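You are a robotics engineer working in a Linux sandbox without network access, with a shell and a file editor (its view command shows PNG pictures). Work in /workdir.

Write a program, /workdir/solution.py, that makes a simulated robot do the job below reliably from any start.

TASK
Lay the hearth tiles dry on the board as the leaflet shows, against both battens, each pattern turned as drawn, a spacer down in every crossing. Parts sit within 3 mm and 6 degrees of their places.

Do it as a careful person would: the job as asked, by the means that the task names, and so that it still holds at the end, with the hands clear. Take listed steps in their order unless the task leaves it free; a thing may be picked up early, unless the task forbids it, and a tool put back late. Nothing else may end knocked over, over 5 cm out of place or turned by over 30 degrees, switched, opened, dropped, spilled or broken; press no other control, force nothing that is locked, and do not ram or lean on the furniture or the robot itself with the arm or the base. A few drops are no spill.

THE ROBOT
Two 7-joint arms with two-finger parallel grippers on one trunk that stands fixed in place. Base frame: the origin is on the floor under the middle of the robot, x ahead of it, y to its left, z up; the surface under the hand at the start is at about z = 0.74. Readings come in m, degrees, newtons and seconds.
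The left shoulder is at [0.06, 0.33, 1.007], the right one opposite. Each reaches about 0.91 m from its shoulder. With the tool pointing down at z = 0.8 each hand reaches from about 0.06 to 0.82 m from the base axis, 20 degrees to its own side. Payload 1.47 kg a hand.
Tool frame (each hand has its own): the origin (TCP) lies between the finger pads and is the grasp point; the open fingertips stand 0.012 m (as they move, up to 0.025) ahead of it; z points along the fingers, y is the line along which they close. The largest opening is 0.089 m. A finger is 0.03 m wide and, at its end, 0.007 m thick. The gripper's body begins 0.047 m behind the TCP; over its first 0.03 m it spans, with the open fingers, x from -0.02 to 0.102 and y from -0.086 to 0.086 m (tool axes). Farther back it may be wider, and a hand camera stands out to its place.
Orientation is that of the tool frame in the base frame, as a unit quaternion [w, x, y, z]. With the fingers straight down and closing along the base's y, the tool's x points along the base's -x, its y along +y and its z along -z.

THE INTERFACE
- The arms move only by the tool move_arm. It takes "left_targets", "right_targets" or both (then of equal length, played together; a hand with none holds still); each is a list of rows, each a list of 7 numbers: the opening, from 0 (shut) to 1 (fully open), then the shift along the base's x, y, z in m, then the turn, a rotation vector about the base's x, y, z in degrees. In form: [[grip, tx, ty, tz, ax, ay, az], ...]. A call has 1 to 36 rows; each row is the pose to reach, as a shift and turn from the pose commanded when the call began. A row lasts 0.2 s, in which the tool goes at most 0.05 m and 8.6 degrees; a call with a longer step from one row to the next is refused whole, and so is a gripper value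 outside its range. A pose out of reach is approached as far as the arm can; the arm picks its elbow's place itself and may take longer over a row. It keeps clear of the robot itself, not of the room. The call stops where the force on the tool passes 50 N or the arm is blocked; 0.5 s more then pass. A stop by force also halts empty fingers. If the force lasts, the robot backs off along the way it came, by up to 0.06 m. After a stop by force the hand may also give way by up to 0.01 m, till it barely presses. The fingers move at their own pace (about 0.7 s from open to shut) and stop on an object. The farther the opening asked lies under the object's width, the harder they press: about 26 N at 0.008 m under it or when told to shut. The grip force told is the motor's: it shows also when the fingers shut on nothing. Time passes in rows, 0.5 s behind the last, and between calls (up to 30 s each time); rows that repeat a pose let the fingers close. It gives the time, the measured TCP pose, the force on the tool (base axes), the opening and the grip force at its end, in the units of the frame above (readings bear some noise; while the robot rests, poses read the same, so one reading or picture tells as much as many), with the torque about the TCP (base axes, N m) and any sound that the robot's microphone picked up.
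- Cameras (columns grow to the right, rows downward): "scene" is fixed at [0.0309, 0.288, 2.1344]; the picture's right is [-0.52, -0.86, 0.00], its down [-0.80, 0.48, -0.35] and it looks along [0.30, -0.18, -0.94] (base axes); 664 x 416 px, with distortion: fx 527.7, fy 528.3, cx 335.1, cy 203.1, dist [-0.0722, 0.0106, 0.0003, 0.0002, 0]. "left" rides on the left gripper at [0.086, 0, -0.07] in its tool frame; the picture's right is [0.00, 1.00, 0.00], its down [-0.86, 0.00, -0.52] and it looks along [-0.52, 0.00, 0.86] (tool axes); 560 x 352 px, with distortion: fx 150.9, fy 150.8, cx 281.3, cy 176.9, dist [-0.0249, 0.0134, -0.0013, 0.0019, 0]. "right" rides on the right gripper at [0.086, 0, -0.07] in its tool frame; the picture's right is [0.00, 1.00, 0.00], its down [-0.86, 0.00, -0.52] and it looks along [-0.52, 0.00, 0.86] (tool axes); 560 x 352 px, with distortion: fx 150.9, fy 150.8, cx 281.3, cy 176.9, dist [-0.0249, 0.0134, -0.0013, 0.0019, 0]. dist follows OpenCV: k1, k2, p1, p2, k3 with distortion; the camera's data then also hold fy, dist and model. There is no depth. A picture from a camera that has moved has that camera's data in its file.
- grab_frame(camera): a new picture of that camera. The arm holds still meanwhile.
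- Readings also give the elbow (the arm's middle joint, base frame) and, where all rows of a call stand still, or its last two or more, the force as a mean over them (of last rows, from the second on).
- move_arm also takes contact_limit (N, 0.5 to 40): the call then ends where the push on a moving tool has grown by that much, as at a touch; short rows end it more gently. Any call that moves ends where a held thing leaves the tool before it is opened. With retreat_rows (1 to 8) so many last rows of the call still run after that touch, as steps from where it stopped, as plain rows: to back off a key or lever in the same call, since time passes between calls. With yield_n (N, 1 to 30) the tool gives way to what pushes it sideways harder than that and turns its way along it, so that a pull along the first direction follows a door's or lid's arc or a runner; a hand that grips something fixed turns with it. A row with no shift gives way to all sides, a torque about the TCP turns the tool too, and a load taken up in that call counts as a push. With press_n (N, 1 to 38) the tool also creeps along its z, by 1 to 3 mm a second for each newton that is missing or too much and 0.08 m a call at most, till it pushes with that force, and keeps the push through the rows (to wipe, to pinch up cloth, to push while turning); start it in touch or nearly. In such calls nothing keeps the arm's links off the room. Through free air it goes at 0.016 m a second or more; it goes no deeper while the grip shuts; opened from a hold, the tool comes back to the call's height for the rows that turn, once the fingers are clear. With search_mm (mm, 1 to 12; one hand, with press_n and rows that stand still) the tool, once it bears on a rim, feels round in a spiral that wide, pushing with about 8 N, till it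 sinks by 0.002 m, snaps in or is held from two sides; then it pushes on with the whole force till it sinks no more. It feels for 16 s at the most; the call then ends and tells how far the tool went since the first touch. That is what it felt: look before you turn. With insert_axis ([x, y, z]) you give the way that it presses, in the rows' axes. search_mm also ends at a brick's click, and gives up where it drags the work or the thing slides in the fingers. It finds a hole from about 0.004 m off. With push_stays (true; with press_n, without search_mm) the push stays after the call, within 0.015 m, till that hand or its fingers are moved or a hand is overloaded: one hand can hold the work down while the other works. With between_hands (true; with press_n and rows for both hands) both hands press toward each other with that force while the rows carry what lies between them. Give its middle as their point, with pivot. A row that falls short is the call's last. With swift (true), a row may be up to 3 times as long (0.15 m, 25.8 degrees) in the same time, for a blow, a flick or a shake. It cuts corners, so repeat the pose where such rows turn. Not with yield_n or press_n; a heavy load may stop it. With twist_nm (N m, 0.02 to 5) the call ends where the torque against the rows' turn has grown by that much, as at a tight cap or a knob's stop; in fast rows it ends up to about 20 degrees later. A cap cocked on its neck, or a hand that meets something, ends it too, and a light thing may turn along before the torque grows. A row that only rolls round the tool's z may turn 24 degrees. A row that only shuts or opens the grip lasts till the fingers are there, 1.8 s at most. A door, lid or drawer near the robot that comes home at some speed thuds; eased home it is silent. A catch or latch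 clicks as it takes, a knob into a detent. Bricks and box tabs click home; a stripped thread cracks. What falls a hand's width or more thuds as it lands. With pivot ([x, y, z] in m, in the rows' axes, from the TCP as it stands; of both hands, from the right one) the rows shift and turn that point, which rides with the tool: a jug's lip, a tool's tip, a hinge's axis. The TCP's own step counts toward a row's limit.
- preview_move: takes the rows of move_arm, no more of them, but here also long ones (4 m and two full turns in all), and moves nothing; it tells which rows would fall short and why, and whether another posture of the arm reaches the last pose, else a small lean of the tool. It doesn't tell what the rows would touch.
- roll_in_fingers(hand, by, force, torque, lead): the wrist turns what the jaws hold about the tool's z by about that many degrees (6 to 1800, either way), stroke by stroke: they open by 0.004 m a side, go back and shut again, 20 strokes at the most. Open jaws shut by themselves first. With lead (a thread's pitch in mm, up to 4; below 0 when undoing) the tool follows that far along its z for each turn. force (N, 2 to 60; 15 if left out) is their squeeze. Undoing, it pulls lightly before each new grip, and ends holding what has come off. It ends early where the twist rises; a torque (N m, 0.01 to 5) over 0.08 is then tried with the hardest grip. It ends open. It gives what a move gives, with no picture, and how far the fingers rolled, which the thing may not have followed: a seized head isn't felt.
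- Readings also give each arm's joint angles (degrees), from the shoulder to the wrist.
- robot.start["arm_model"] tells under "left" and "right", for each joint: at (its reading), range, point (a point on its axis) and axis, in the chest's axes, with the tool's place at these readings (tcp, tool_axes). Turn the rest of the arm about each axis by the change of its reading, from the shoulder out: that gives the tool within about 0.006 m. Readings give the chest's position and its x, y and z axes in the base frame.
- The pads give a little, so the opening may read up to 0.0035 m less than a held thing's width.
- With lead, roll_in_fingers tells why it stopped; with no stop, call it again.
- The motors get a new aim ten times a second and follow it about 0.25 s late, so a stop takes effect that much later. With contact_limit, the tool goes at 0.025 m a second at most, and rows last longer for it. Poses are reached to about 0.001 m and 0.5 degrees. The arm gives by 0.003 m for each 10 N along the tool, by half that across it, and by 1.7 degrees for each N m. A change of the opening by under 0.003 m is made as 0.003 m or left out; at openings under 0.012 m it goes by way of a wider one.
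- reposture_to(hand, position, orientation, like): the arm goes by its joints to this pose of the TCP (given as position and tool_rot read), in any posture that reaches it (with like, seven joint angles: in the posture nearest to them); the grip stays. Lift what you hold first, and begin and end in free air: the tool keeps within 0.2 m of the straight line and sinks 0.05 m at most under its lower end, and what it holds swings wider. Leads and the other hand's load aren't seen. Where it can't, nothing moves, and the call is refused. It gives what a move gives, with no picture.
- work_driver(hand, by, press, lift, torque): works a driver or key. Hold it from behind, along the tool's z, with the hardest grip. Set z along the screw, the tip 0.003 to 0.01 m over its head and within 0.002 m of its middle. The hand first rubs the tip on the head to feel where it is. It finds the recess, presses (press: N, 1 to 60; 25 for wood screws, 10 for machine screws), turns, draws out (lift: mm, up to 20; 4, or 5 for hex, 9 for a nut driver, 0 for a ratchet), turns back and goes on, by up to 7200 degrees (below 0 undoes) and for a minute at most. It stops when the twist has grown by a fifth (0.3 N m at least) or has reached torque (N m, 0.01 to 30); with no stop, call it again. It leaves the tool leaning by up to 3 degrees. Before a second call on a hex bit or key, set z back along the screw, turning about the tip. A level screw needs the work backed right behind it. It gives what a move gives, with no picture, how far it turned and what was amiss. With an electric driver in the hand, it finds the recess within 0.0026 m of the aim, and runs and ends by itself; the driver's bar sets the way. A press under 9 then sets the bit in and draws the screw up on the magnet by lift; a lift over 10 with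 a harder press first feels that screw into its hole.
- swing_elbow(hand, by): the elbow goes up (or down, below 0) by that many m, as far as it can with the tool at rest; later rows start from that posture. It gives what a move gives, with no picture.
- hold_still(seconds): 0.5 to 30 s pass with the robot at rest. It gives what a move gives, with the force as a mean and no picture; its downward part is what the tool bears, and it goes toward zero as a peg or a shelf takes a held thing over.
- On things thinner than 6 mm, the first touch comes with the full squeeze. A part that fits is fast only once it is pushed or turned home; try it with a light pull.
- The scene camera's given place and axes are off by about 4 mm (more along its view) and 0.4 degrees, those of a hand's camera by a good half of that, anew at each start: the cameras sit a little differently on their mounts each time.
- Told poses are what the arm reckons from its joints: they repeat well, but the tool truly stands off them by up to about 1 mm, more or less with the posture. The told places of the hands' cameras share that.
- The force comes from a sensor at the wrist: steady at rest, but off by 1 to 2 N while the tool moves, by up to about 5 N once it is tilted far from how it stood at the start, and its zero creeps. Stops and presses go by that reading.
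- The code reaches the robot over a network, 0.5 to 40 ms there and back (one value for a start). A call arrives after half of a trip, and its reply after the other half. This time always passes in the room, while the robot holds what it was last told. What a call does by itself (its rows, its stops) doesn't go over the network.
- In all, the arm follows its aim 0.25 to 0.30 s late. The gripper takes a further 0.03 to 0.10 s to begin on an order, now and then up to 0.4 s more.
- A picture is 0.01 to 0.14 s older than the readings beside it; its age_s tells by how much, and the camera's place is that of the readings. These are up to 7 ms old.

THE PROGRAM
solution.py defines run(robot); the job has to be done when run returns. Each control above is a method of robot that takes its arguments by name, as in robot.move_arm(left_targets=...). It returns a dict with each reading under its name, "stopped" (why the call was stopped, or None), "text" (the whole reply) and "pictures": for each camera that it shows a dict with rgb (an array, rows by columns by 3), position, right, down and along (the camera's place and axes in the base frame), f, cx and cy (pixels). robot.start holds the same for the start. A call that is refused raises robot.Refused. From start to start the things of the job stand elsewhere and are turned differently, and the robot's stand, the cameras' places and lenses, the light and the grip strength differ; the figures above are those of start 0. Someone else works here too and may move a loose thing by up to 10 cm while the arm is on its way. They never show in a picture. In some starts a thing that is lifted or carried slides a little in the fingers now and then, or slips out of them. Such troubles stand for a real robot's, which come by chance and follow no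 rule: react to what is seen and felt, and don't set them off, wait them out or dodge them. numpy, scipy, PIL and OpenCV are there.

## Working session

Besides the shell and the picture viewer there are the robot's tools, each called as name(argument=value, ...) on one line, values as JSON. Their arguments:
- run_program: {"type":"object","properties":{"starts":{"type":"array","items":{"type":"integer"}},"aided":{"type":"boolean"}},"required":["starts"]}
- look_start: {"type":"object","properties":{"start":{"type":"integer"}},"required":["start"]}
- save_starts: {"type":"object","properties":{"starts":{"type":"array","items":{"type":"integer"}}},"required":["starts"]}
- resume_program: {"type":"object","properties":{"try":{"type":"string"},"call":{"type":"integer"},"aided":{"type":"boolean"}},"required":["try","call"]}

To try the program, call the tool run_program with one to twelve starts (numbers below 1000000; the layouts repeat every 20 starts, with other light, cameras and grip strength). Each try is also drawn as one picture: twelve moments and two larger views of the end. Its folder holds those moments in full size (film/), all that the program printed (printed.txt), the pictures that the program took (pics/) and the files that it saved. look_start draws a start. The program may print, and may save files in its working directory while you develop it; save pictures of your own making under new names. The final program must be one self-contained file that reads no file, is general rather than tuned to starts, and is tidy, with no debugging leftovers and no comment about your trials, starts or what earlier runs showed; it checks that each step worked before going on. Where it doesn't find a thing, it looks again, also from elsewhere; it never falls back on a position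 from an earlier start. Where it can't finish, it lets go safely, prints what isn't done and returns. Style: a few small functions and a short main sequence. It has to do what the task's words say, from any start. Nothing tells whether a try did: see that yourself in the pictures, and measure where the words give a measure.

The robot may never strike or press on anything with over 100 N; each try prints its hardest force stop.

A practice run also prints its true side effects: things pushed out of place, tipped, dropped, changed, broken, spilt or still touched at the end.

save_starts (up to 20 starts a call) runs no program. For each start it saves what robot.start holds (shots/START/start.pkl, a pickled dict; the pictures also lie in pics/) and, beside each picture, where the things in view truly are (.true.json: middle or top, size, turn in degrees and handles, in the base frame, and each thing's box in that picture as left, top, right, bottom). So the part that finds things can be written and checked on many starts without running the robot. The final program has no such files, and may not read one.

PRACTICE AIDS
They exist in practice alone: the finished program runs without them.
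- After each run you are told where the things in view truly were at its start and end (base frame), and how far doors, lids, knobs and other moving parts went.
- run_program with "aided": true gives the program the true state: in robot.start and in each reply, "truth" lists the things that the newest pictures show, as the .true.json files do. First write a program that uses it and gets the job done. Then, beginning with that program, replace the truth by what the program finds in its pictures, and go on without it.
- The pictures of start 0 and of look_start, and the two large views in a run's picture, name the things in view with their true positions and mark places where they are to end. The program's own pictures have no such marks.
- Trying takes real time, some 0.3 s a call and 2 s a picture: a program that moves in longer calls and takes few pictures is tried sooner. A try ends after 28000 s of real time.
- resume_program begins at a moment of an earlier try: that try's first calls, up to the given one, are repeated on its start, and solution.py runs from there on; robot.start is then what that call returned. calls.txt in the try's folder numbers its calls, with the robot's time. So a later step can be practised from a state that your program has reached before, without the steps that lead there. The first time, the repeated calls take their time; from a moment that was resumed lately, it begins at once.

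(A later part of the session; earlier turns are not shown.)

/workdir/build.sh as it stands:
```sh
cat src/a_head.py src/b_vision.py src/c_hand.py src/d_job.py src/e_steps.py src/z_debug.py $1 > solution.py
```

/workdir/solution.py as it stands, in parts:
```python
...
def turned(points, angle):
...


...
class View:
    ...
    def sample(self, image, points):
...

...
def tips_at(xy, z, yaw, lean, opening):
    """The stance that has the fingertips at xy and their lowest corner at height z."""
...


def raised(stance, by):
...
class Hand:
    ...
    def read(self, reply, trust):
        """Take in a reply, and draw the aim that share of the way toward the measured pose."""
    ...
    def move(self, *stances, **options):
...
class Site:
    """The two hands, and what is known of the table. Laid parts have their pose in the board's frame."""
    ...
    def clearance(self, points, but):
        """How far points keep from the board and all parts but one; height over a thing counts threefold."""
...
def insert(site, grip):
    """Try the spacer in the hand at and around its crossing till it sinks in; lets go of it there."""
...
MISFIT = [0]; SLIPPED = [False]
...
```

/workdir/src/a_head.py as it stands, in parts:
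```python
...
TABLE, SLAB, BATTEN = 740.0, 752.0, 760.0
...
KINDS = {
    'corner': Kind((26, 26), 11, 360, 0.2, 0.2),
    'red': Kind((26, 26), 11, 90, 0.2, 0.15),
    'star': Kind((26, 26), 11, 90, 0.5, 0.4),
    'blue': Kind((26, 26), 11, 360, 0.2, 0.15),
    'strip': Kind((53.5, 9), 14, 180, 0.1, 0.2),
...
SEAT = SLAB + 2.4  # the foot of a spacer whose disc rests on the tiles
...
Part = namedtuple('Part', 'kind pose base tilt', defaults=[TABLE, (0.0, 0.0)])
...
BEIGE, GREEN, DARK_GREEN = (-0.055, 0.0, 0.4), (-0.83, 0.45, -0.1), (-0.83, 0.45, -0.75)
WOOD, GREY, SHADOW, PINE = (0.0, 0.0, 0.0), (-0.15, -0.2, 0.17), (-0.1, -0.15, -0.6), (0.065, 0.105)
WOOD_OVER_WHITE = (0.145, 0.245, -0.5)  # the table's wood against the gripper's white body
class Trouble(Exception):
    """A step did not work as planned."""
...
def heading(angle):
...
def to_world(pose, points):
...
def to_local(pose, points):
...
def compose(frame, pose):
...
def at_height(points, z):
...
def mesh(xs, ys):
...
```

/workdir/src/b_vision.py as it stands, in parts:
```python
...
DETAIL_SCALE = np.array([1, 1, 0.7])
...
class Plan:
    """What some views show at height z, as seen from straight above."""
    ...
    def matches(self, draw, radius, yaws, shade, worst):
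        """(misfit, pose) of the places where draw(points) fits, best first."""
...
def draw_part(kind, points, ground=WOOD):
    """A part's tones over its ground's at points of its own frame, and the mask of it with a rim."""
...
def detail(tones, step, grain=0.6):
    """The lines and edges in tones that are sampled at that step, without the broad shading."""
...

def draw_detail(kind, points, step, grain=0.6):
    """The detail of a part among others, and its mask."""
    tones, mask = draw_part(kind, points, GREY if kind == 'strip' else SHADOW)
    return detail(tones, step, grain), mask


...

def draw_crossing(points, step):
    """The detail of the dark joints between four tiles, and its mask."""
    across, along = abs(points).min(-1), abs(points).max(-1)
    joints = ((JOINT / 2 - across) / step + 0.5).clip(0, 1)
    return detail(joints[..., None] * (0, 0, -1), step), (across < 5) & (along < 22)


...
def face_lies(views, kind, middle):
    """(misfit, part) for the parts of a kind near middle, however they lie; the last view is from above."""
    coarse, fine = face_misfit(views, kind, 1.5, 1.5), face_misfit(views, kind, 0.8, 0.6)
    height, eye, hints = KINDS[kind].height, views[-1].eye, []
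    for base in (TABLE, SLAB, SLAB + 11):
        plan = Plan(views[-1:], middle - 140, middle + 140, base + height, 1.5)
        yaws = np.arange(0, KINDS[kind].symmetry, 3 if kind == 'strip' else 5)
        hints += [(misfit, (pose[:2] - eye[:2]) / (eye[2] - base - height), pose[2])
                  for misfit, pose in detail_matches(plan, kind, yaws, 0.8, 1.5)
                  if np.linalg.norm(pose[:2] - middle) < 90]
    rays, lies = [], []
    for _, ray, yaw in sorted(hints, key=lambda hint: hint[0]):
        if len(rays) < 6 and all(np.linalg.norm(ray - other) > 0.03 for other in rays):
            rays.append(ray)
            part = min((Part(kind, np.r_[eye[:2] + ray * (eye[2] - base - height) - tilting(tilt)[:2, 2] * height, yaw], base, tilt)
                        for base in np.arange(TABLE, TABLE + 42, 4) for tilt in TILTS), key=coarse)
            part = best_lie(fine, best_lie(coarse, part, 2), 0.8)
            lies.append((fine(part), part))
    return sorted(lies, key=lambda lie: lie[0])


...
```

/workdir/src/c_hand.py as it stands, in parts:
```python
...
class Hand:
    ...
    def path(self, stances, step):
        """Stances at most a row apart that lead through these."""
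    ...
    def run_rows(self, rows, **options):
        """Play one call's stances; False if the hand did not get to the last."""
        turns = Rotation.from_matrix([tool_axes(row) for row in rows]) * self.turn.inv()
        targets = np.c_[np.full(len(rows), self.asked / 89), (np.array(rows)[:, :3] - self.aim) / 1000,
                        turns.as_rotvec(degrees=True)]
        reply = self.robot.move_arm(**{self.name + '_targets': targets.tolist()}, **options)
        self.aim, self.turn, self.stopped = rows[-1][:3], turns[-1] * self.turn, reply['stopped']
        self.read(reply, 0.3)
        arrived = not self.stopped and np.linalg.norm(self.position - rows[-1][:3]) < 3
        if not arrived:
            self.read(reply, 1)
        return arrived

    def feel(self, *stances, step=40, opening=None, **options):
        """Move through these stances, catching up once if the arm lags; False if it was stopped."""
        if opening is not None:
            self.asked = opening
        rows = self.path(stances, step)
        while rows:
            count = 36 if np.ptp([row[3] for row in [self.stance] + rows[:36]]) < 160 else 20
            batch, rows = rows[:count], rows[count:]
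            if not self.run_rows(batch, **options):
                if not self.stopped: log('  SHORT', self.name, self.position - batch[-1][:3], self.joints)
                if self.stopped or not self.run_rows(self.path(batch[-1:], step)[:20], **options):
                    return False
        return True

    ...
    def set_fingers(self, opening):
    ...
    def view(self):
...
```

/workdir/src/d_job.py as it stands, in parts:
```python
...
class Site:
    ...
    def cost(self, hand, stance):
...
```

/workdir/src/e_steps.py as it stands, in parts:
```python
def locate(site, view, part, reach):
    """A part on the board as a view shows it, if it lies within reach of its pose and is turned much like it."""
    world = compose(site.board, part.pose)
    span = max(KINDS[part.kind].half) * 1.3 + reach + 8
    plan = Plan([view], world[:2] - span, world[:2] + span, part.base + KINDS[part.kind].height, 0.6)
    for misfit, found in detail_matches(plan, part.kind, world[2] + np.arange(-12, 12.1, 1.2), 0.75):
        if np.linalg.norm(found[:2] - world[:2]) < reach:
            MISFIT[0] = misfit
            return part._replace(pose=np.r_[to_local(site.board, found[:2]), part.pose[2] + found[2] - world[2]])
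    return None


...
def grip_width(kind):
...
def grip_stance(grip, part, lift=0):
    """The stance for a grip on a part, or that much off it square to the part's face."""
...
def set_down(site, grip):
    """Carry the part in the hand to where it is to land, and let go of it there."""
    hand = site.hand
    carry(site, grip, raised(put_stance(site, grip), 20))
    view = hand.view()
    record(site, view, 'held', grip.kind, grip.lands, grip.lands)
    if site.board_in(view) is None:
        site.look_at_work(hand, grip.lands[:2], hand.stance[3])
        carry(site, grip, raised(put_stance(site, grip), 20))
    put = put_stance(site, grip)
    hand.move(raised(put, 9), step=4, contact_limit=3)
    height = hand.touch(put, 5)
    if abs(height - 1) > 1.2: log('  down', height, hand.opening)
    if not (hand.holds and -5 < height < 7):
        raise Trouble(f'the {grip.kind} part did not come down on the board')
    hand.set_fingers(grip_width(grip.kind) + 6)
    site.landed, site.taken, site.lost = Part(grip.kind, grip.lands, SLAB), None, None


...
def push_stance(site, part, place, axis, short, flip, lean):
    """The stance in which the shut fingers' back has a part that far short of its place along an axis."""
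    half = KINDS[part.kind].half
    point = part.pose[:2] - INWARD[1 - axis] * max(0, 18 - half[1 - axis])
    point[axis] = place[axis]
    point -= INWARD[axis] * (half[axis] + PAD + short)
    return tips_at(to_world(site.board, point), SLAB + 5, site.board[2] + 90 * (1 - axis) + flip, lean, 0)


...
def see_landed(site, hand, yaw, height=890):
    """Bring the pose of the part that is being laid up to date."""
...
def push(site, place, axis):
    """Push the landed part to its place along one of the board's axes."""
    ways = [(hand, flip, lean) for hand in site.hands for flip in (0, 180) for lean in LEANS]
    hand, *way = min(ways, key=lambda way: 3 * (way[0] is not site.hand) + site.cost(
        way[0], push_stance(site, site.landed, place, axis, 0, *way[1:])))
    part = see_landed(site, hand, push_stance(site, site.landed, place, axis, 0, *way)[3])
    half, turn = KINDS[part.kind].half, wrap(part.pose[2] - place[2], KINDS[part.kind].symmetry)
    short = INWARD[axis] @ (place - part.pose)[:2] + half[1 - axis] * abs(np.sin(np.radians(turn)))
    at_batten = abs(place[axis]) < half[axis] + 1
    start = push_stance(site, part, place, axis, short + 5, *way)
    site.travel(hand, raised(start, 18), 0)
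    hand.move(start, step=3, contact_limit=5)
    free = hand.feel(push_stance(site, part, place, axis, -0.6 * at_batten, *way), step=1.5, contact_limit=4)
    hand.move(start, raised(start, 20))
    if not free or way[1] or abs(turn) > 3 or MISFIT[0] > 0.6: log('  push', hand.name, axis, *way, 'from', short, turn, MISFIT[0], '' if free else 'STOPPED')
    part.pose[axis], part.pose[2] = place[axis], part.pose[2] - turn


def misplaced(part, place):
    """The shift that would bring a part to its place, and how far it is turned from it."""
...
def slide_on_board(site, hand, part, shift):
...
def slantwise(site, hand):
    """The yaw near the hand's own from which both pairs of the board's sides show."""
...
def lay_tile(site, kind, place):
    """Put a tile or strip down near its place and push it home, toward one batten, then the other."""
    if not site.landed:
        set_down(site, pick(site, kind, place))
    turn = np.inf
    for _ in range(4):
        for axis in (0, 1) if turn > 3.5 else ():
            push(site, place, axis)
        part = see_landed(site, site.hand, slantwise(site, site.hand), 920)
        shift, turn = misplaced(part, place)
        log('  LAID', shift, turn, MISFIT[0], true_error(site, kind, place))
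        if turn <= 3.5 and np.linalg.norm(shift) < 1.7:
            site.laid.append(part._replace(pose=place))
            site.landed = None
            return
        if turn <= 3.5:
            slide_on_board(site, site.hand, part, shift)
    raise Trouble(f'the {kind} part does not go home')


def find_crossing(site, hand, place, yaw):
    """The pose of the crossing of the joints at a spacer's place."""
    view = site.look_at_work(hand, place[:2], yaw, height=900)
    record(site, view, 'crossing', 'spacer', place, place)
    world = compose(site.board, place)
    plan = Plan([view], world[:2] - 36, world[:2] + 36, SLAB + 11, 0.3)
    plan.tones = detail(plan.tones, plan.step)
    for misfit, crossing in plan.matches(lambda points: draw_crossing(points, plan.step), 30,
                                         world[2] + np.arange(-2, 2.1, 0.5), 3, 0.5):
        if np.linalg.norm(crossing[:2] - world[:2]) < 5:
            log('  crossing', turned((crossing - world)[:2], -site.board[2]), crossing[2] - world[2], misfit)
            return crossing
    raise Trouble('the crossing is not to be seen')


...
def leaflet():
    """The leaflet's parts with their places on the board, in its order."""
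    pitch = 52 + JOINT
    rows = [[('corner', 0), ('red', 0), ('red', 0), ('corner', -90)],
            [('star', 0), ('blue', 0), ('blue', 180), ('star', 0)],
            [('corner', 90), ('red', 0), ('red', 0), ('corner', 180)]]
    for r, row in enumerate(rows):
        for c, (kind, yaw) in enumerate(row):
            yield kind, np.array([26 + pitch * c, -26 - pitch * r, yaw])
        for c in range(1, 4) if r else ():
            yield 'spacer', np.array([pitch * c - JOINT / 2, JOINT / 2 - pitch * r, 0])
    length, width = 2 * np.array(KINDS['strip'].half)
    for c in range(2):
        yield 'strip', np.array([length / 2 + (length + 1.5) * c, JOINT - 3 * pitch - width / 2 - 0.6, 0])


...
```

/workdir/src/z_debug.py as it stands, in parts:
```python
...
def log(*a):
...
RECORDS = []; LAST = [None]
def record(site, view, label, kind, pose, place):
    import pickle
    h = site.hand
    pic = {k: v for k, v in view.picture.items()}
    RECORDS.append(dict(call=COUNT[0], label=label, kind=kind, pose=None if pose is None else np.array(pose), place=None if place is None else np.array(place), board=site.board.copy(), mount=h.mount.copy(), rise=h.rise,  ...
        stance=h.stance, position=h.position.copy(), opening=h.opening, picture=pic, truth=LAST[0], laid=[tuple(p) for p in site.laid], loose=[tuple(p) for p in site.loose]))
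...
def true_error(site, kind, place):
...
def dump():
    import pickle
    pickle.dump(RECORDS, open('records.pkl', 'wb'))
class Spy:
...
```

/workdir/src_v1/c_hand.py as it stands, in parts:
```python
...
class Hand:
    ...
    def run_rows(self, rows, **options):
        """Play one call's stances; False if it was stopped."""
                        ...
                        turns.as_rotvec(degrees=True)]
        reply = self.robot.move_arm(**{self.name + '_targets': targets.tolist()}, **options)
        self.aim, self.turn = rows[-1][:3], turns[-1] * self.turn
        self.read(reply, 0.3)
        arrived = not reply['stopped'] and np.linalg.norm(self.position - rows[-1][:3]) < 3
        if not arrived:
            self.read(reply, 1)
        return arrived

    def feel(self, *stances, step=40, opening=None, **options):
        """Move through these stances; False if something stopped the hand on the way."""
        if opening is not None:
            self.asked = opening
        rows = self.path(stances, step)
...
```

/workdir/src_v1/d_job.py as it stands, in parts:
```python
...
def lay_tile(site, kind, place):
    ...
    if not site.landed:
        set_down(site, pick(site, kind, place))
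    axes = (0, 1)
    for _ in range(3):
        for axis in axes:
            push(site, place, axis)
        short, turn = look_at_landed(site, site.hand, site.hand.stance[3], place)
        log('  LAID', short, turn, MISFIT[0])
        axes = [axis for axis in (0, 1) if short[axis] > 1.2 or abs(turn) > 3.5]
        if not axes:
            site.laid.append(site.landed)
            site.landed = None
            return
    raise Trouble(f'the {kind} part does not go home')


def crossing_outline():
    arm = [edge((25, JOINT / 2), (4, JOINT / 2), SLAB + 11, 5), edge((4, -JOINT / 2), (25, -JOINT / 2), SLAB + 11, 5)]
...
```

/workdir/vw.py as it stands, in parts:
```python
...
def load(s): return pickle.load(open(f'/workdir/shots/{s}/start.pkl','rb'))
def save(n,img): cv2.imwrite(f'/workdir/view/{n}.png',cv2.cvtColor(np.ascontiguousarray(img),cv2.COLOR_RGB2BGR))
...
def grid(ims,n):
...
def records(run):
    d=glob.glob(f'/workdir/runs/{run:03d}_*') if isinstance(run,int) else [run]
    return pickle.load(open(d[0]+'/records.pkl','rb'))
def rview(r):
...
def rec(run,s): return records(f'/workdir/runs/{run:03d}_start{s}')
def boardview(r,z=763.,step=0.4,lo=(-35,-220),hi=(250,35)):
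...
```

```bash
cd /workdir && python - <<'EOF'
def cut(s,a,b,new):
    i=s.index(a); j=s.index(b,i) if b else len(s)
    return s[:i]+new+s[j:]
s=open('src/a_head.py').read()
s=s.replace("(-0.1, -0.15, -0.6), (0.065","(-0.1, -0.15, -1.2), (0.065")
open('src/a_head.py','w').write(s)
s=open('src/b_vision.py').read()
s=cut(s,"def draw_detail","def draw_crossing",'''def draw_detail(kind, points, step, grain=0.6, joints=()):
    """The detail of a part and its mask; joints are the headings of its sides that have a dark joint."""
    tones, mask = draw_part(kind, points, GREY)
    for side in joints:
        tones[points @ heading(side) > KINDS[kind].half[side // 90 % 2]] = np.subtract(SHADOW, GREY)
    return detail(tones, step, grain), mask


def detail_matches(plan, kind, yaws, grain=0.6, joints=()):
    """(misfit, pose) of the places where a plan shows the detail of a part, best first."""
    plan.tones = detail(plan.tones, plan.step, grain)
    return plan.matches(lambda points: draw_detail(kind, points, plan.step, grain, joints),
                        np.hypot(*KINDS[kind].half) + 8, yaws, DETAIL_SCALE[2], 0.8)


''')
s=s.replace("detail_matches(plan, kind, yaws, 0.8, 1.5)","detail_matches(plan, kind, yaws, 1.5)")
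open('src/b_vision.py','w').write(s)
s=open('src/e_steps.py').read()
s=cut(s,"    world = compose(site.board, part.pose)\n    span","        if np.linalg.norm(found",'''    world, half = compose(site.board, part.pose), KINDS[part.kind].half
    span = max(half) * 1.3 + reach + 8
    plan = Plan([view], world[:2] - span, world[:2] + span, part.base + KINDS[part.kind].height, 0.6)
    joints = [side for side in range(0, 360, 90) if part.kind != 'spacer' and site.clearance(
        at_height(to_world(world, [heading(side) * np.add(half, 17)]), SLAB + 3), None) < 4]
    for misfit, found in detail_matches(plan, part.kind, world[2] + np.arange(-12, 12.1, 1.2), joints=joints):
''')
s=s.replace("return tips_at(to_world(site.board, point), SLAB + 5, site.board[2] + 90 * (1 - axis) + flip, lean, 0)","return tips_at(to_world(site.board, point), SLAB + height - 6, site.board[2] + 90 * (1 - axis) + flip, lean, 0)")
s=s.replace('''along an axis."""
    half = KINDS[part.kind].half
''','''along an axis."""
    half, height = KINDS[part.kind][:2]
''')
s=s.replace('''plan.step), 30,
                                         world[2] + np.arange(-2, 2.1, 0.5), 3, 0.5):''','''plan.step), 30, world[2:], 3, 0.5):''')
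s=s.replace("-site.board[2]), crossing[2] - world[2], misfit)","-site.board[2]), misfit)")
s=s.replace("hand.move(raised(put, 9), step=4, contact_limit=3)","hand.move(raised(put, 12), step=4, contact_limit=3)").replace("-5 < height < 7","-5 < height < 10")
s=s.replace("width / 2 - 0.6, 0]","width / 2 - 0.2, 0]")
open('src/e_steps.py','w').write(s)
EOF
sh build.sh; cat >> vw.py <<'EOF'
def rsite(r):
    import solution as S
    site=S.Site.__new__(S.Site); site.board=r['board']; site.laid=[S.Part(*p) for p in r['laid']]; site.loose=[S.Part(*p) for p in r.get('loose',[])]; site.landed=None
    return site
EOF
cat > t7.py <<'EOF'
from vw import *
from solution import *
import solution
np.set_printoptions(precision=1, suppress=True, linewidth=200)
ims=[]
for s,idx in ((0,(2,8,9,10,14,15,17,19,20)),(1,None)):
  R=[r for r in rec(22,s) if r['kind']=='strip']
  for r in [R[i] for i in idx] if idx else [r for r in R if r['label']=='landed'][:7]:
    p=locate(rsite(r),rview(r),Part('strip',r['pose'],SLAB),20); print(s,r['call'],p and p.pose,solution.MISFIT[0].round(2))
    im=np.clip(boardview(r,766.,0.35,(-25,-215),(245,-155))*1.6,0,255).astype('u1').copy()
    if p:
        p=(to_world(p.pose,np.array([53.5,9])*[[1,1],[1,-1],[-1,-1],[-1,1]])-(-25,-155))*(1,-1)/0.35
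        for q in p: cv2.drawMarker(im,tuple(map(int,q)),(255,255,0),cv2.MARKER_CROSS,10)
    ims.append(im)
save('a',grid(ims,2))
for r in rec(22,0):
    if r['label']=='landed' and r['kind']=='spacer':
        p=locate(rsite(r),rview(r),Part('spacer',r['pose'],SEAT),20); print(p and p.pose-r['pose'],solution.MISFIT[0].round(2),end='; ')
EOF
python t7.py
```

```text
0 604 [  61.9 -186.8  180. ] 0.31
0 632 [  58.4 -185.8  180. ] 0.39
0 639 [  58.  -186.8  180. ] 0.36
0 645 [  58.4 -179.2  180. ] 0.38
0 665 [ 165.9 -187.1    0. ] 0.39
0 671 [ 167.4 -184.     0. ] 0.3
0 681 [ 164.6 -173.2    1.2] 0.48
0 743 [  56.8 -178.6   -1.2] 0.42
0 745 [ 164.7 -173.2    1.2] 0.48
1 860 [  60.6 -186.2  180. ] 0.34
1 867 [  58.7 -186.5  178.8] 0.34
1 873 [  58.9 -186.4  178.8] 0.29
1 878 [  58.5 -182.   178.8] 0.33
1 893 [ 164.9 -185.7  180. ] 0.39
1 899 [ 166.6 -185.9  180. ] 0.33
1 903 [ 167.5 -185.6  180. ] 0.36
[-0.3 -0.3  0. ] 0.55; [-0.3  0.9  0. ] 0.56; [-0.9 -0.3  0. ] 0.55; [-0.9 -0.3 -6. ] 0.54; [-0.3 -0.3  0. ] 0.57; [-0.3 -0.3 -6. ] 0.56; [-0.9  0.3 -6. ] 0.52; [-0.9  0.9 -6. ] 0.51; [-0.9  0.3 -6. ] 0.55; [0.9 0.3 0. ] 0.51; [ 0.9 -0.3  0. ] 0.51; [1.5 0.3 0. ] 0.52; 
```

View /workdir/view/a.png

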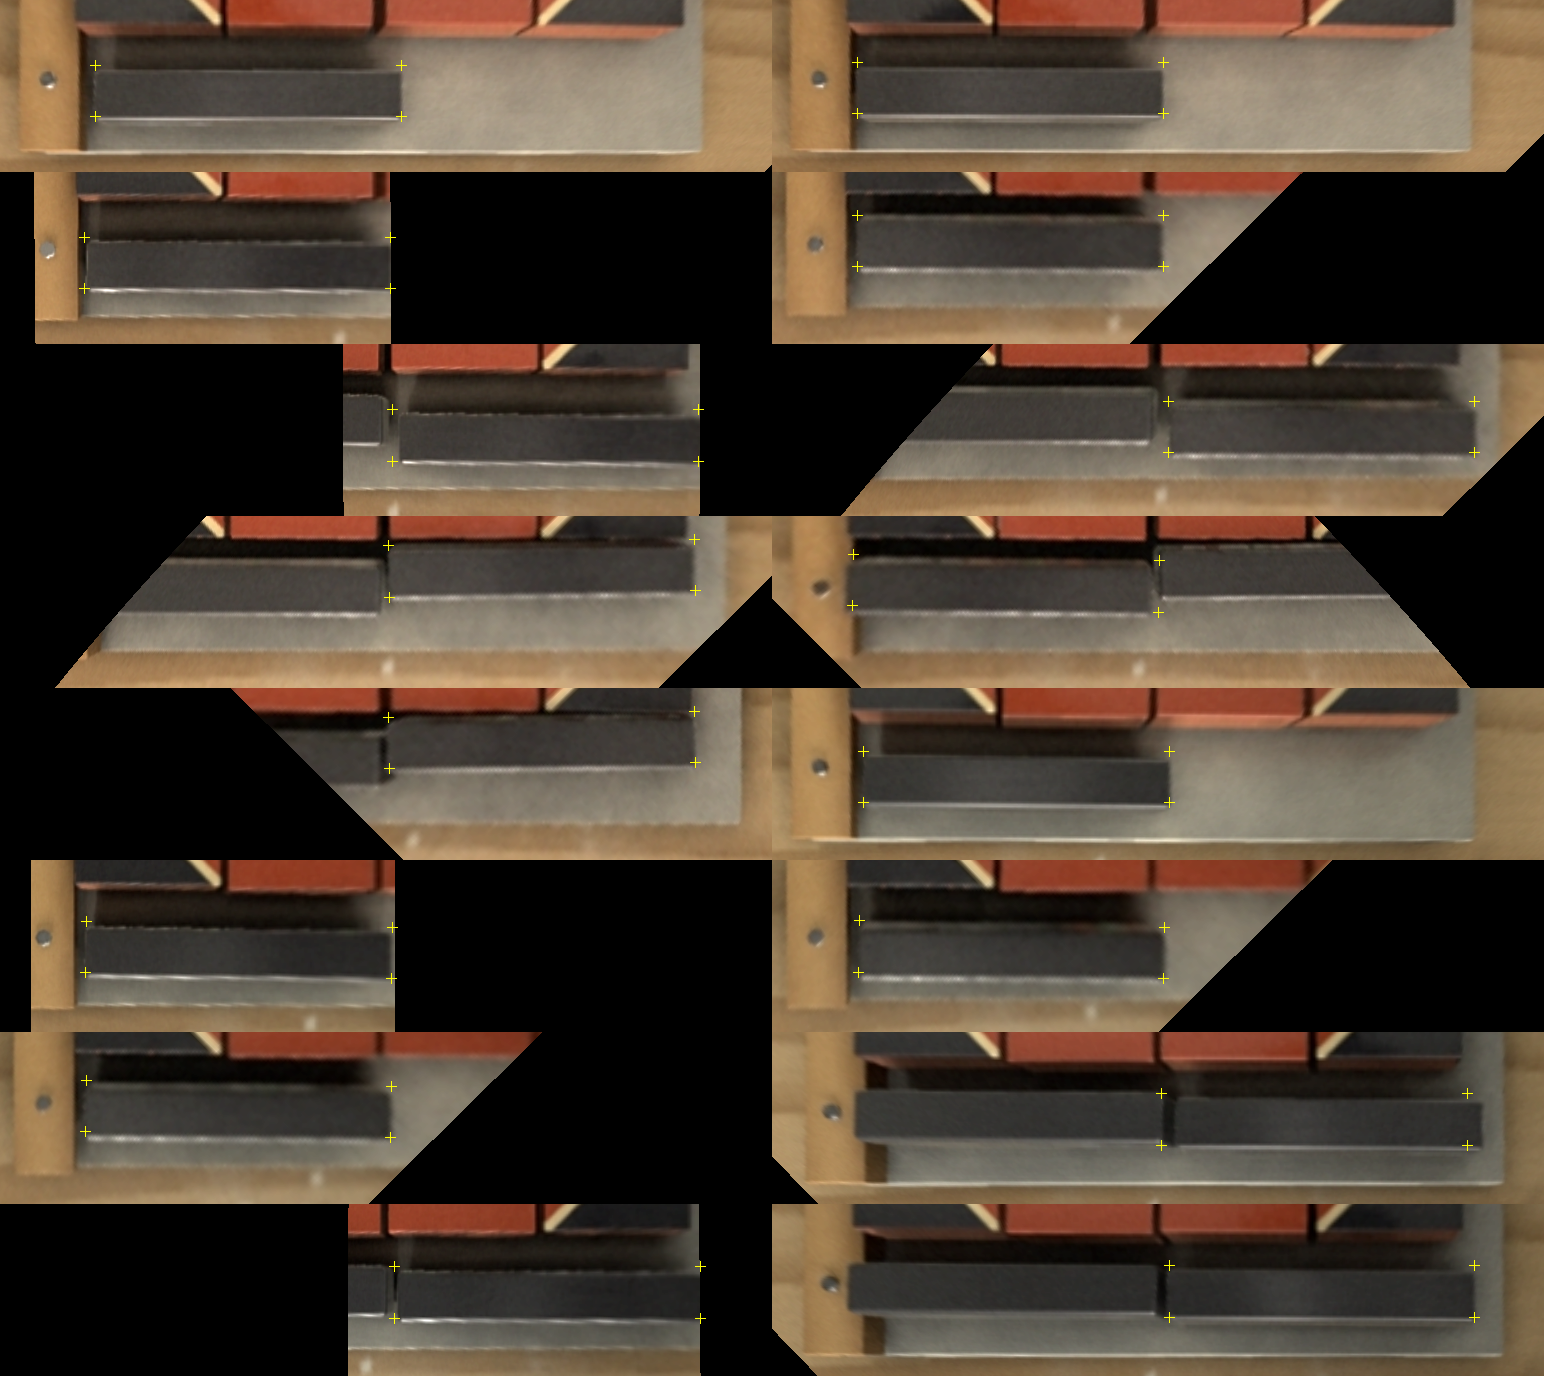

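```bash
cd /workdir && python - <<'EOF'
s=open('src/e_steps.py').read()
s=s.replace("axis, short + 5, *way)","axis, short + 8, *way)")
a=s.index("    turn = np.inf\n"); b=s.index("    raise Trouble(f'the {kind} part does not go home')")
s=s[:a]+'''    axes = (0, 1)
    for _ in range(4):
        for axis in axes:
            push(site, place, axis)
        part = see_landed(site, site.hand, slantwise(site, site.hand), 920)
        shift, turn = misplaced(part, place)
        log('  LAID', shift, turn, MISFIT[0], true_error(site, kind, place))
        if turn < 3.5 and np.linalg.norm(shift) < (2.4 if kind == 'strip' else 1.6):
            site.laid.append(part._replace(pose=place))
            site.landed = None
            return
        axes = (0, 1) if turn >= 3.5 or kind == 'strip' else ()
        if not axes:
            slide_on_board(site, site.hand, part, shift)
'''+s[b:]
open('src/e_steps.py','w').write(s)
EOF
cat > src/x_drop.py <<'EOF'

_carry = carry; RNG = np.random.default_rng(); DROPPED = set(); KINDS_TO_DROP = ('corner', 'red', 'star', 'blue', 'strip')
def carry(site, grip, goal):
    hand = site.hand
    if len(site.laid) in DROPPED or grip.kind not in KINDS_TO_DROP:
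        return _carry(site, grip, goal)
    DROPPED.add(len(site.laid))
    start = hand.stance
    end = hand.path([goal], 40)[-1]
    rim = mesh(*(np.linspace(-h, h, 5) for h in KINDS[grip.kind].half)).reshape(-1, 2)
    hard = RNG.random() < 0.85
    for _ in range(12):
        mid = start + RNG.uniform(0.1, 1) * (end - start) + np.r_[RNG.uniform(-12, 12, 2), 0, 0, 0, 0]
        pts = to_world(np.r_[mid[:2], mid[3] - grip.quarter], rim)
        hs = [sum(site.clearance(np.array([[*p, z]]), None) <= 0 for z in (745, 756, 761)) for p in pts]
        if (np.ptp(hs) > 0) == hard and site.cost(hand, mid) < 20: break
    tallest = SEAT + 26 if any(part.kind == 'spacer' for part in site.laid) else TABLE + 26
    mid[2] = grip_stance(grip, Part(grip.kind, np.zeros(3), tallest + 8))[2]
    _carry(site, grip, mid)
    hand.set_fingers(grip_width(grip.kind) + 10); hand.set_fingers(max(0, grip_width(grip.kind) - 10))
    if hand.holds:
        hand.set_fingers(grip_width(grip.kind) + 10)
    log('  DROPPED at', mid[:2], to_local(site.board, mid[:2]))
    hand.position = hand.position + np.r_[25 * (end - start)[:2] / np.linalg.norm((end - start)[:2]), 0]
    raise Trouble('dropped')
EOF
sh build.sh src/x_drop.py; python -c "import solution"
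```

```text
(no output)
```

run_program(starts=[2], aided=true)

```text
start 2: the program ran to its end; ended at 1791 s after 927 calls; force stops 0; side effects: none; picture: runs/023_start2/film.png
truly, at the start (base frame, m): tile layout board middle [0.533, -0.02, 0.75], turned -87.0 degrees; black and red corner tile middle [0.554, 0.26, 0.745], turned -106.0 degrees; plain red tile middle [0.373, 0.176, 0.745], turned -153.0 degrees; plain red tile middle [0.43, -0.3, 0.745], turned -79.0 degrees; black and red corner tile middle [0.334, -0.194, 0.745], turned 34.0 degrees; beige star tile middle [0.707, -0.192, 0.745], turned 16.0 degrees; blue half rosette tile middle [0.639, 0.197, 0.745], turned -62.0 degrees; blue half rosette tile middle [0.476, -0.212, 0.745], turned 1.0 degrees; beige star tile middle [0.319, 0.256, 0.745], turned -90.0 degrees; black and red corner tile middle [0.469, 0.192, 0.745], turned -74.0 degrees; plain red tile middle [0.654, 0.313, 0.745], turned 176.0 degrees; plain red tile middle [0.532, -0.293, 0.745], turned -58.0 degrees; black and red corner tile middle [0.618, -0.243, 0.745], turned -7.0 degrees; green tile spacer middle [0.303, 0.191, 0.753], turned 59.0 degrees; green tile spacer middle [0.367, 0.068, 0.753], turned 54.0 degrees; green tile spacer middle [0.309, 0.093, 0.753], turned 150.0 degrees
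truly, at the end (base frame, m): tile layout board middle [0.533, -0.02, 0.75], turned -87.0 degrees; black and red corner tile middle [0.483, 0.059, 0.758], turned 3.0 degrees; plain red tile middle [0.597, 0.011, 0.758], turned -176.0 degrees; plain red tile middle [0.486, 0.004, 0.758], turned -87.0 degrees; black and red corner tile middle [0.492, -0.107, 0.758], turned 93.0 degrees; beige star tile middle [0.548, -0.104, 0.758], turned 3.0 degrees; blue half rosette tile middle [0.541, 0.007, 0.758], turned -86.0 degrees; blue half rosette tile middle [0.545, -0.049, 0.758], turned 93.0 degrees; beige star tile middle [0.537, 0.062, 0.758], turned -87.0 degrees; black and red corner tile middle [0.594, 0.065, 0.758], turned -87.0 degrees; plain red tile middle [0.489, -0.052, 0.758], turned -177.0 degrees; plain red tile middle [0.6, -0.045, 0.758], turned 3.0 degrees; black and red corner tile middle [0.603, -0.1, 0.758], turned -176.0 degrees; green tile spacer middle [0.519, -0.078, 0.768], turned 3.0 degrees; green tile spacer middle [0.566, 0.037, 0.768], turned 94.0 degrees; green tile spacer middle [0.511, 0.033, 0.768], turned -177.0 degrees
```

```bash
cd /workdir; grep -v "find_board\|  choice\|  board\|SEATED\|UNFOLD\|TROUBLE dropped" runs/023_start2/log.txt | sed 's/\.0,/,/g; s/\.0]/]/g' | cut -c1-300
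```

```text
[11] survey [614.17  92.77 273.5 ] {'corner': 4, 'red': 4, 'star': 2, 'blue': 2, 'strip': 2, 'spacer': 6}
[29] gauge left 0.40 [ 2.32  2.33  0.25  0.17  0.08 -0.07] [617.53  92.62 273.34] 0.96
[48] gauge right 0.30 [ 1.97  1.06 -2.6   0.14  0.05 -0.3 ] [618.14  91.96 273.32] 0.93
[65] survey [617.82  92.19 273.32] {'corner': 4, 'red': 4, 'star': 2, 'blue': 2, 'strip': 2, 'spacer': 6}
[65] corner [ 26. -26.   0.]
[73]   DROPPED at [551.14  85.64] [  2.69 -66.94]
[80]   lies [(0.21, [551, 84, 279], 759, [14, -1]), (0.6, [573, 62, 279], 755, [-4, 12]), (0.68, [559, 112, 143], 767, [16, -3])] [('black and', [551, 83, 764], -81, 12)]
[107]   LAID [-0.6 -0. ] 0.00 0.18 true [-0.6  0.3]
[107] red [ 81.3 -26.    0. ]
[116]   DROPPED at [393.48 152.28] [ -72.11 -220.48]
[123]   lies [(0.56, [394, 152, 25], 739, [3, 6]), (0.83, [383, 148, 24], 741, [12, 4]), (0.83, [387, 166, 25], 738, [2, 6])] [('plain red', [394, 152, 745], -155, 0)]
[149]   LAID [-1.83  0.07] 0.00 0.38 true [-1.5  0.4]
[152]   DRAG left red [-0.04  1.83]
[154]   LAID [ 1.16 -0.1 ] 0.00 0.41 true [1.5 0.2]
[154] red [136.6 -26.    0. ]
[164]   DROPPED at [ 552.76 -195.08] [283.94 -81.9 ]
[171]   lies [(0.7, [554, -198, 58], 739, [-5, 3]), (0.77, [524, -175, 3], 737, [11, 2]), (0.81, [560, -173, 3], 736, [12, 4])] [('plain red', [553, -197, 745], -32, 0)]
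[196]   LAID [-0.07 -0.07] 0.00 0.39 true [-0.2  0.6]
[196] corner [191.9 -26.  -90. ]
[206]   DROPPED at [ 596.8  -136.41] [226.61 -34.52]
[213]   lies [(0.33, [597, -137, 159], 752, [-2, 1]), (0.36, [601, -139, 159], 753, [-20, -7]), (0.71, [597, -167, 294], 753, [-1, 1])] [('black and', [597, -136, 758], 159, 0)]
[238]   LAID [0.   0.03] 0.00 0.28 true [-0.1 -0.3]
[238] star [ 26.  -81.3   0. ]
[248] STOP stopped in row 10 (left hand): the held thing left the tool; the commanded pose is now the measured one
[248] TROUBLE the left hand did not get through
[255]   lies [(0.25, [383, 194, -0], 740, [1, -5]), (0.78, [354, 194, 0], 739, [-1, 0]), (0.83, [416, 200, 22], 739, [-1, 1])] [('beige sta', [383, 194, 745], -90, 0)]
[282]   LAID [0.1  0.63] 0.00 0.17 true [-0.4  0.9]
[282] blue [ 81.3 -81.3   0. ]
[290]   DROPPED at [567.23  71.64] [ 17.88 -51.42]
[297]   lies [(0.31, [568, 73, 281], 764, [-2, -2]), (0.31, [568, 73, 282], 764, [-2, -0]), (0.62, [595, 62, 212], 766, [2, -5])] [('plain red', [597, 12, 758], -176, 0), ('blue half', [568, 73, 769], -77, 0), ('beige sta', [538, 62, 758], -87, 0), ('black and', [594, 65, 758], -87, 0)]
[322]   LAID [ 0.56 -0.  ] 0.00 0.23 true [-0.2  1.1]
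[322] blue [136.6 -81.3 180. ]
[332]   DROPPED at [ 497.23 -150.66] [ 235.63 -134.48]
[339]   lies [(0.21, [498, -153, 40], 753, [22, 1]), (0.21, [498, -153, 40], 753, [22, 1]), (0.5, [532, 4, -64], 754, [1, 1])] [('blue half', [498, -154, 758], 37, 21)]
[363]   LAID [-0.6 -0. ] 0.00 0.21 true [-1.1  0.4]
[363] star [191.9 -81.3   0. ]
[371]   DROPPED at [ 625.36 -152.96] [245.17  -6.84]
[378]   lies [(0.29, [628, -157, 83], 753, [30, -4]), (0.85, [703, -127, -2], 736, [-7, -43])] [('beige sta', [628, -160, 758], -7, 29), ('black and', [604, -100, 758], -177, 0)]
[386]   down 2.20 51.90
[402]   LAID [-1.16  0.6 ] 0.00 0.17 true [-0.8  1.6]
[402] spacer [ 53.65 -53.65   0.  ]
[413]   crossing [-0.34 -0.58] 0.12
[417]   insert 0 (0, 0) 9.90
[421]   insert 2 (-0.8, 0) 1.20
[427] spacer [108.95 -53.65   0.  ]
[438]   crossing [-0.02 -0.3 ] 0.06
[442]   insert 0 (0, 0) 1.00
[448] spacer [164.25 -53.65   0.  ]
[457]   crossing [ 0.27 -0.62] 0.08
[461]   insert 0 (0, 0) 8.40
[463]   insert 1 (0.8, 0) 0.00
[469] corner [  26.  -136.6   90. ]
[478]   DROPPED at [489.69  89.15] [  -4.75 -128.45]
[485]   lies [(0.23, [489, 89, 347], 762, [-1, -5]), (0.23, [489, 89, 347], 762, [1, -4]), (0.5, [477, 81, 347], 762, [-4, -7])] [('black and', [488, 89, 768], -13, 5), ('beige sta', [537, 62, 758], -87, 0)]
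[511]   LAID [-0.07 -0.  ] 0.00 0.23 true [-0.2  0.7]
[511] red [  81.3 -136.6    0. ]
[521]   DROPPED at [ 454.2  -153.45] [ 236.16 -177.32]
[528]   lies [(0.38, [455, -154, 8], 752, [0, 1]), (0.7, [497, -62, 1], 750, [-39, -22]), (0.71, [491, -50, -8], 757, [-37, 6])] [('plain red', [455, -153, 758], -82, 0)]
[553]   LAID [-0.53  0.04] 0.00 0.40 true [0.  0.9]
[553] red [ 136.6 -136.6    0. ]
[563]   DROPPED at [478.94 -19.7 ] [ 103.17 -145.36]
[570]   lies [(0.64, [487, 1, 4], 754, [-2, -0]), (0.64, [487, 7, 3], 754, [-1, 0]), (0.65, [479, -42, 3], 746, [-10, 5])] [('plain red', [486, 4, 758], -87, 0), ('plain red', [481, -39, 765], -177, 15)]
[573]   SHORT right [2.29 2.87 6.7 ] [-18, 37.7, 57.1, 116, -42.3, 49.2, -56.8]
[574] TROUBLE the right hand did not get through
[575]   SHORT right [ -5.1  -3.6 -13.2] [-19.2, 36, 58.4, 116.7, -40.6, 50.8, -57.8]
[582]   lies [(0.55, [487, 6, 3], 753, [-5, -1]), (0.61, [479, -45, 3], 756, [12, 6]), (0.63, [487, -0, 4], 754, [-1, -0])] [('plain red', [486, 4, 758], -87, 0), ('plain red', [480, -44, 764], -177, 13)]
[606]   LAID [-0. -0.] 0.00 0.46 true [0.2 0.2]
[606] corner [ 191.9 -136.6  180. ]
[614]   DROPPED at [ 415.36 -133.42] [ 213.24 -215.1 ]
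[621]   lies [(0.41, [406, -131, 71], 749, [-6, -1]), (0.75, [521, -85, 319], 751, [-12, 1]), (0.76, [511, -86, 319], 752, [-11, -0])] [('black and', [408, -131, 754], 73, 16)]
[625] STOP stopped in row 3 (right hand): the held thing left the tool; the commanded pose is now the measured one
[625]   grip 42.90
[626] TROUBLE the corner part is not in the grip
[633]   lies [(0.32, [403, -130, 73], 748, [1, -11]), (0.32, [403, -130, 73], 748, [1, -12]), (0.32, [403, -130, 73], 748, [1, -11])] [('black and', [401, -129, 753], 73, 14)]
[642]   down 2.20 51.90
[658]   LAID [-0.63 -0.03] 0.00 0.30 true [-0.6  0.4]
[658] spacer [  53.65 -108.95    0.  ]
[667]   crossing [-0.39 -1.48] 0.12
[671]   insert 0 (0, 0) 9.70
[687]   insert 8 (-0.8, -0.7) 0.70
[693] spacer [ 108.95 -108.95    0.  ]
[704]   crossing [-0.05 -0.9 ] 0.09
[708]   insert 0 (0, 0) 0.40
[714] spacer [ 164.25 -108.95    0.  ]
[723]   crossing [ 0.58 -0.33] 0.06
[727]   insert 0 (0, 0) 9.50
[729]   insert 1 (0.8, 0) 0.40
[736] strip [  53.5 -171.8    0. ]
[746]   DROPPED at [428.53 165.2 ] [ -83.27 -184.3 ]
[753]   lies [(0.61, [427, 167, 138], 739, [-6, 1]), (0.62, [431, 167, 139], 741, [4, -5]), (0.68, [418, 173, 138], 738, [-9, 6])] []
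[779]   LAID [-1.29 -0.86] 1.20 0.49 
[779] strip [ 162.  -171.8    0. ]
[783]   inspect strip [ 328.61 -311.4    29.54] 2.96 0.58
[789]   DROPPED at [ 415.6  -121.71] [ 202.48 -213.94]
[796]   lies [(0.56, [392, -120, 83], 743, [1, 7]), (0.56, [392, -120, 83], 742, [1, 9]), (0.59, [480, -100, 138], 748, [24, -20])] []
[802]   lies [(0.59, [391, -120, 84], 741, [1, 12]), (0.59, [391, -120, 84], 741, [1, 12]), (0.59, [391, -120, 84], 741, [1, 12])] []
[808]   grip 14.00
[809] TROUBLE the strip part is not in the grip
[829] survey [617.51  92.76 273.38] {'corner': 0, 'red': 0, 'star': 0, 'blue': 0, 'strip': 1, 'spacer': 0}
[836]   grip 14.00
[837] TROUBLE the strip part is not in the grip
[855] survey [617.61  92.52 273.41] {'corner': 0, 'red': 0, 'star': 0, 'blue': 0, 'strip': 1, 'spacer': 0}
[859]   inspect strip [ 399.99 -119.82   83.49] 4.00 0.56
[861] TROUBLE the fingers met something beside the strip part
[879] survey [617.49  92.39 273.36] {'corner': 0, 'red': 0, 'star': 0, 'blue': 0, 'strip': 1, 'spacer': 0}
[882]   inspect strip [ 400.06 -121.21   83.56] 4.23 0.58
[885]   DRAG right strip [-16.   0.]
[892]   lies [(0.54, [382, -121, 83], 742, [1, 9]), (0.54, [382, -121, 83], 742, [1, 10]), (0.54, [382, -121, 83], 742, [1, 10])] []
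[897]   grip 14.00
[898] TROUBLE the strip part is not in the grip
[915] survey [617.52  92.74 273.37] {'corner': 0, 'red': 0, 'star': 0, 'blue': 0, 'strip': 1, 'spacer': 0}
[918]   inspect strip [ 387.41 -120.97   83.69] 3.54 0.58
[921]   grip 14.00
[922] TROUBLE the strip part is not in the grip
[922] GAVE UP the strip part is not in the grip
```

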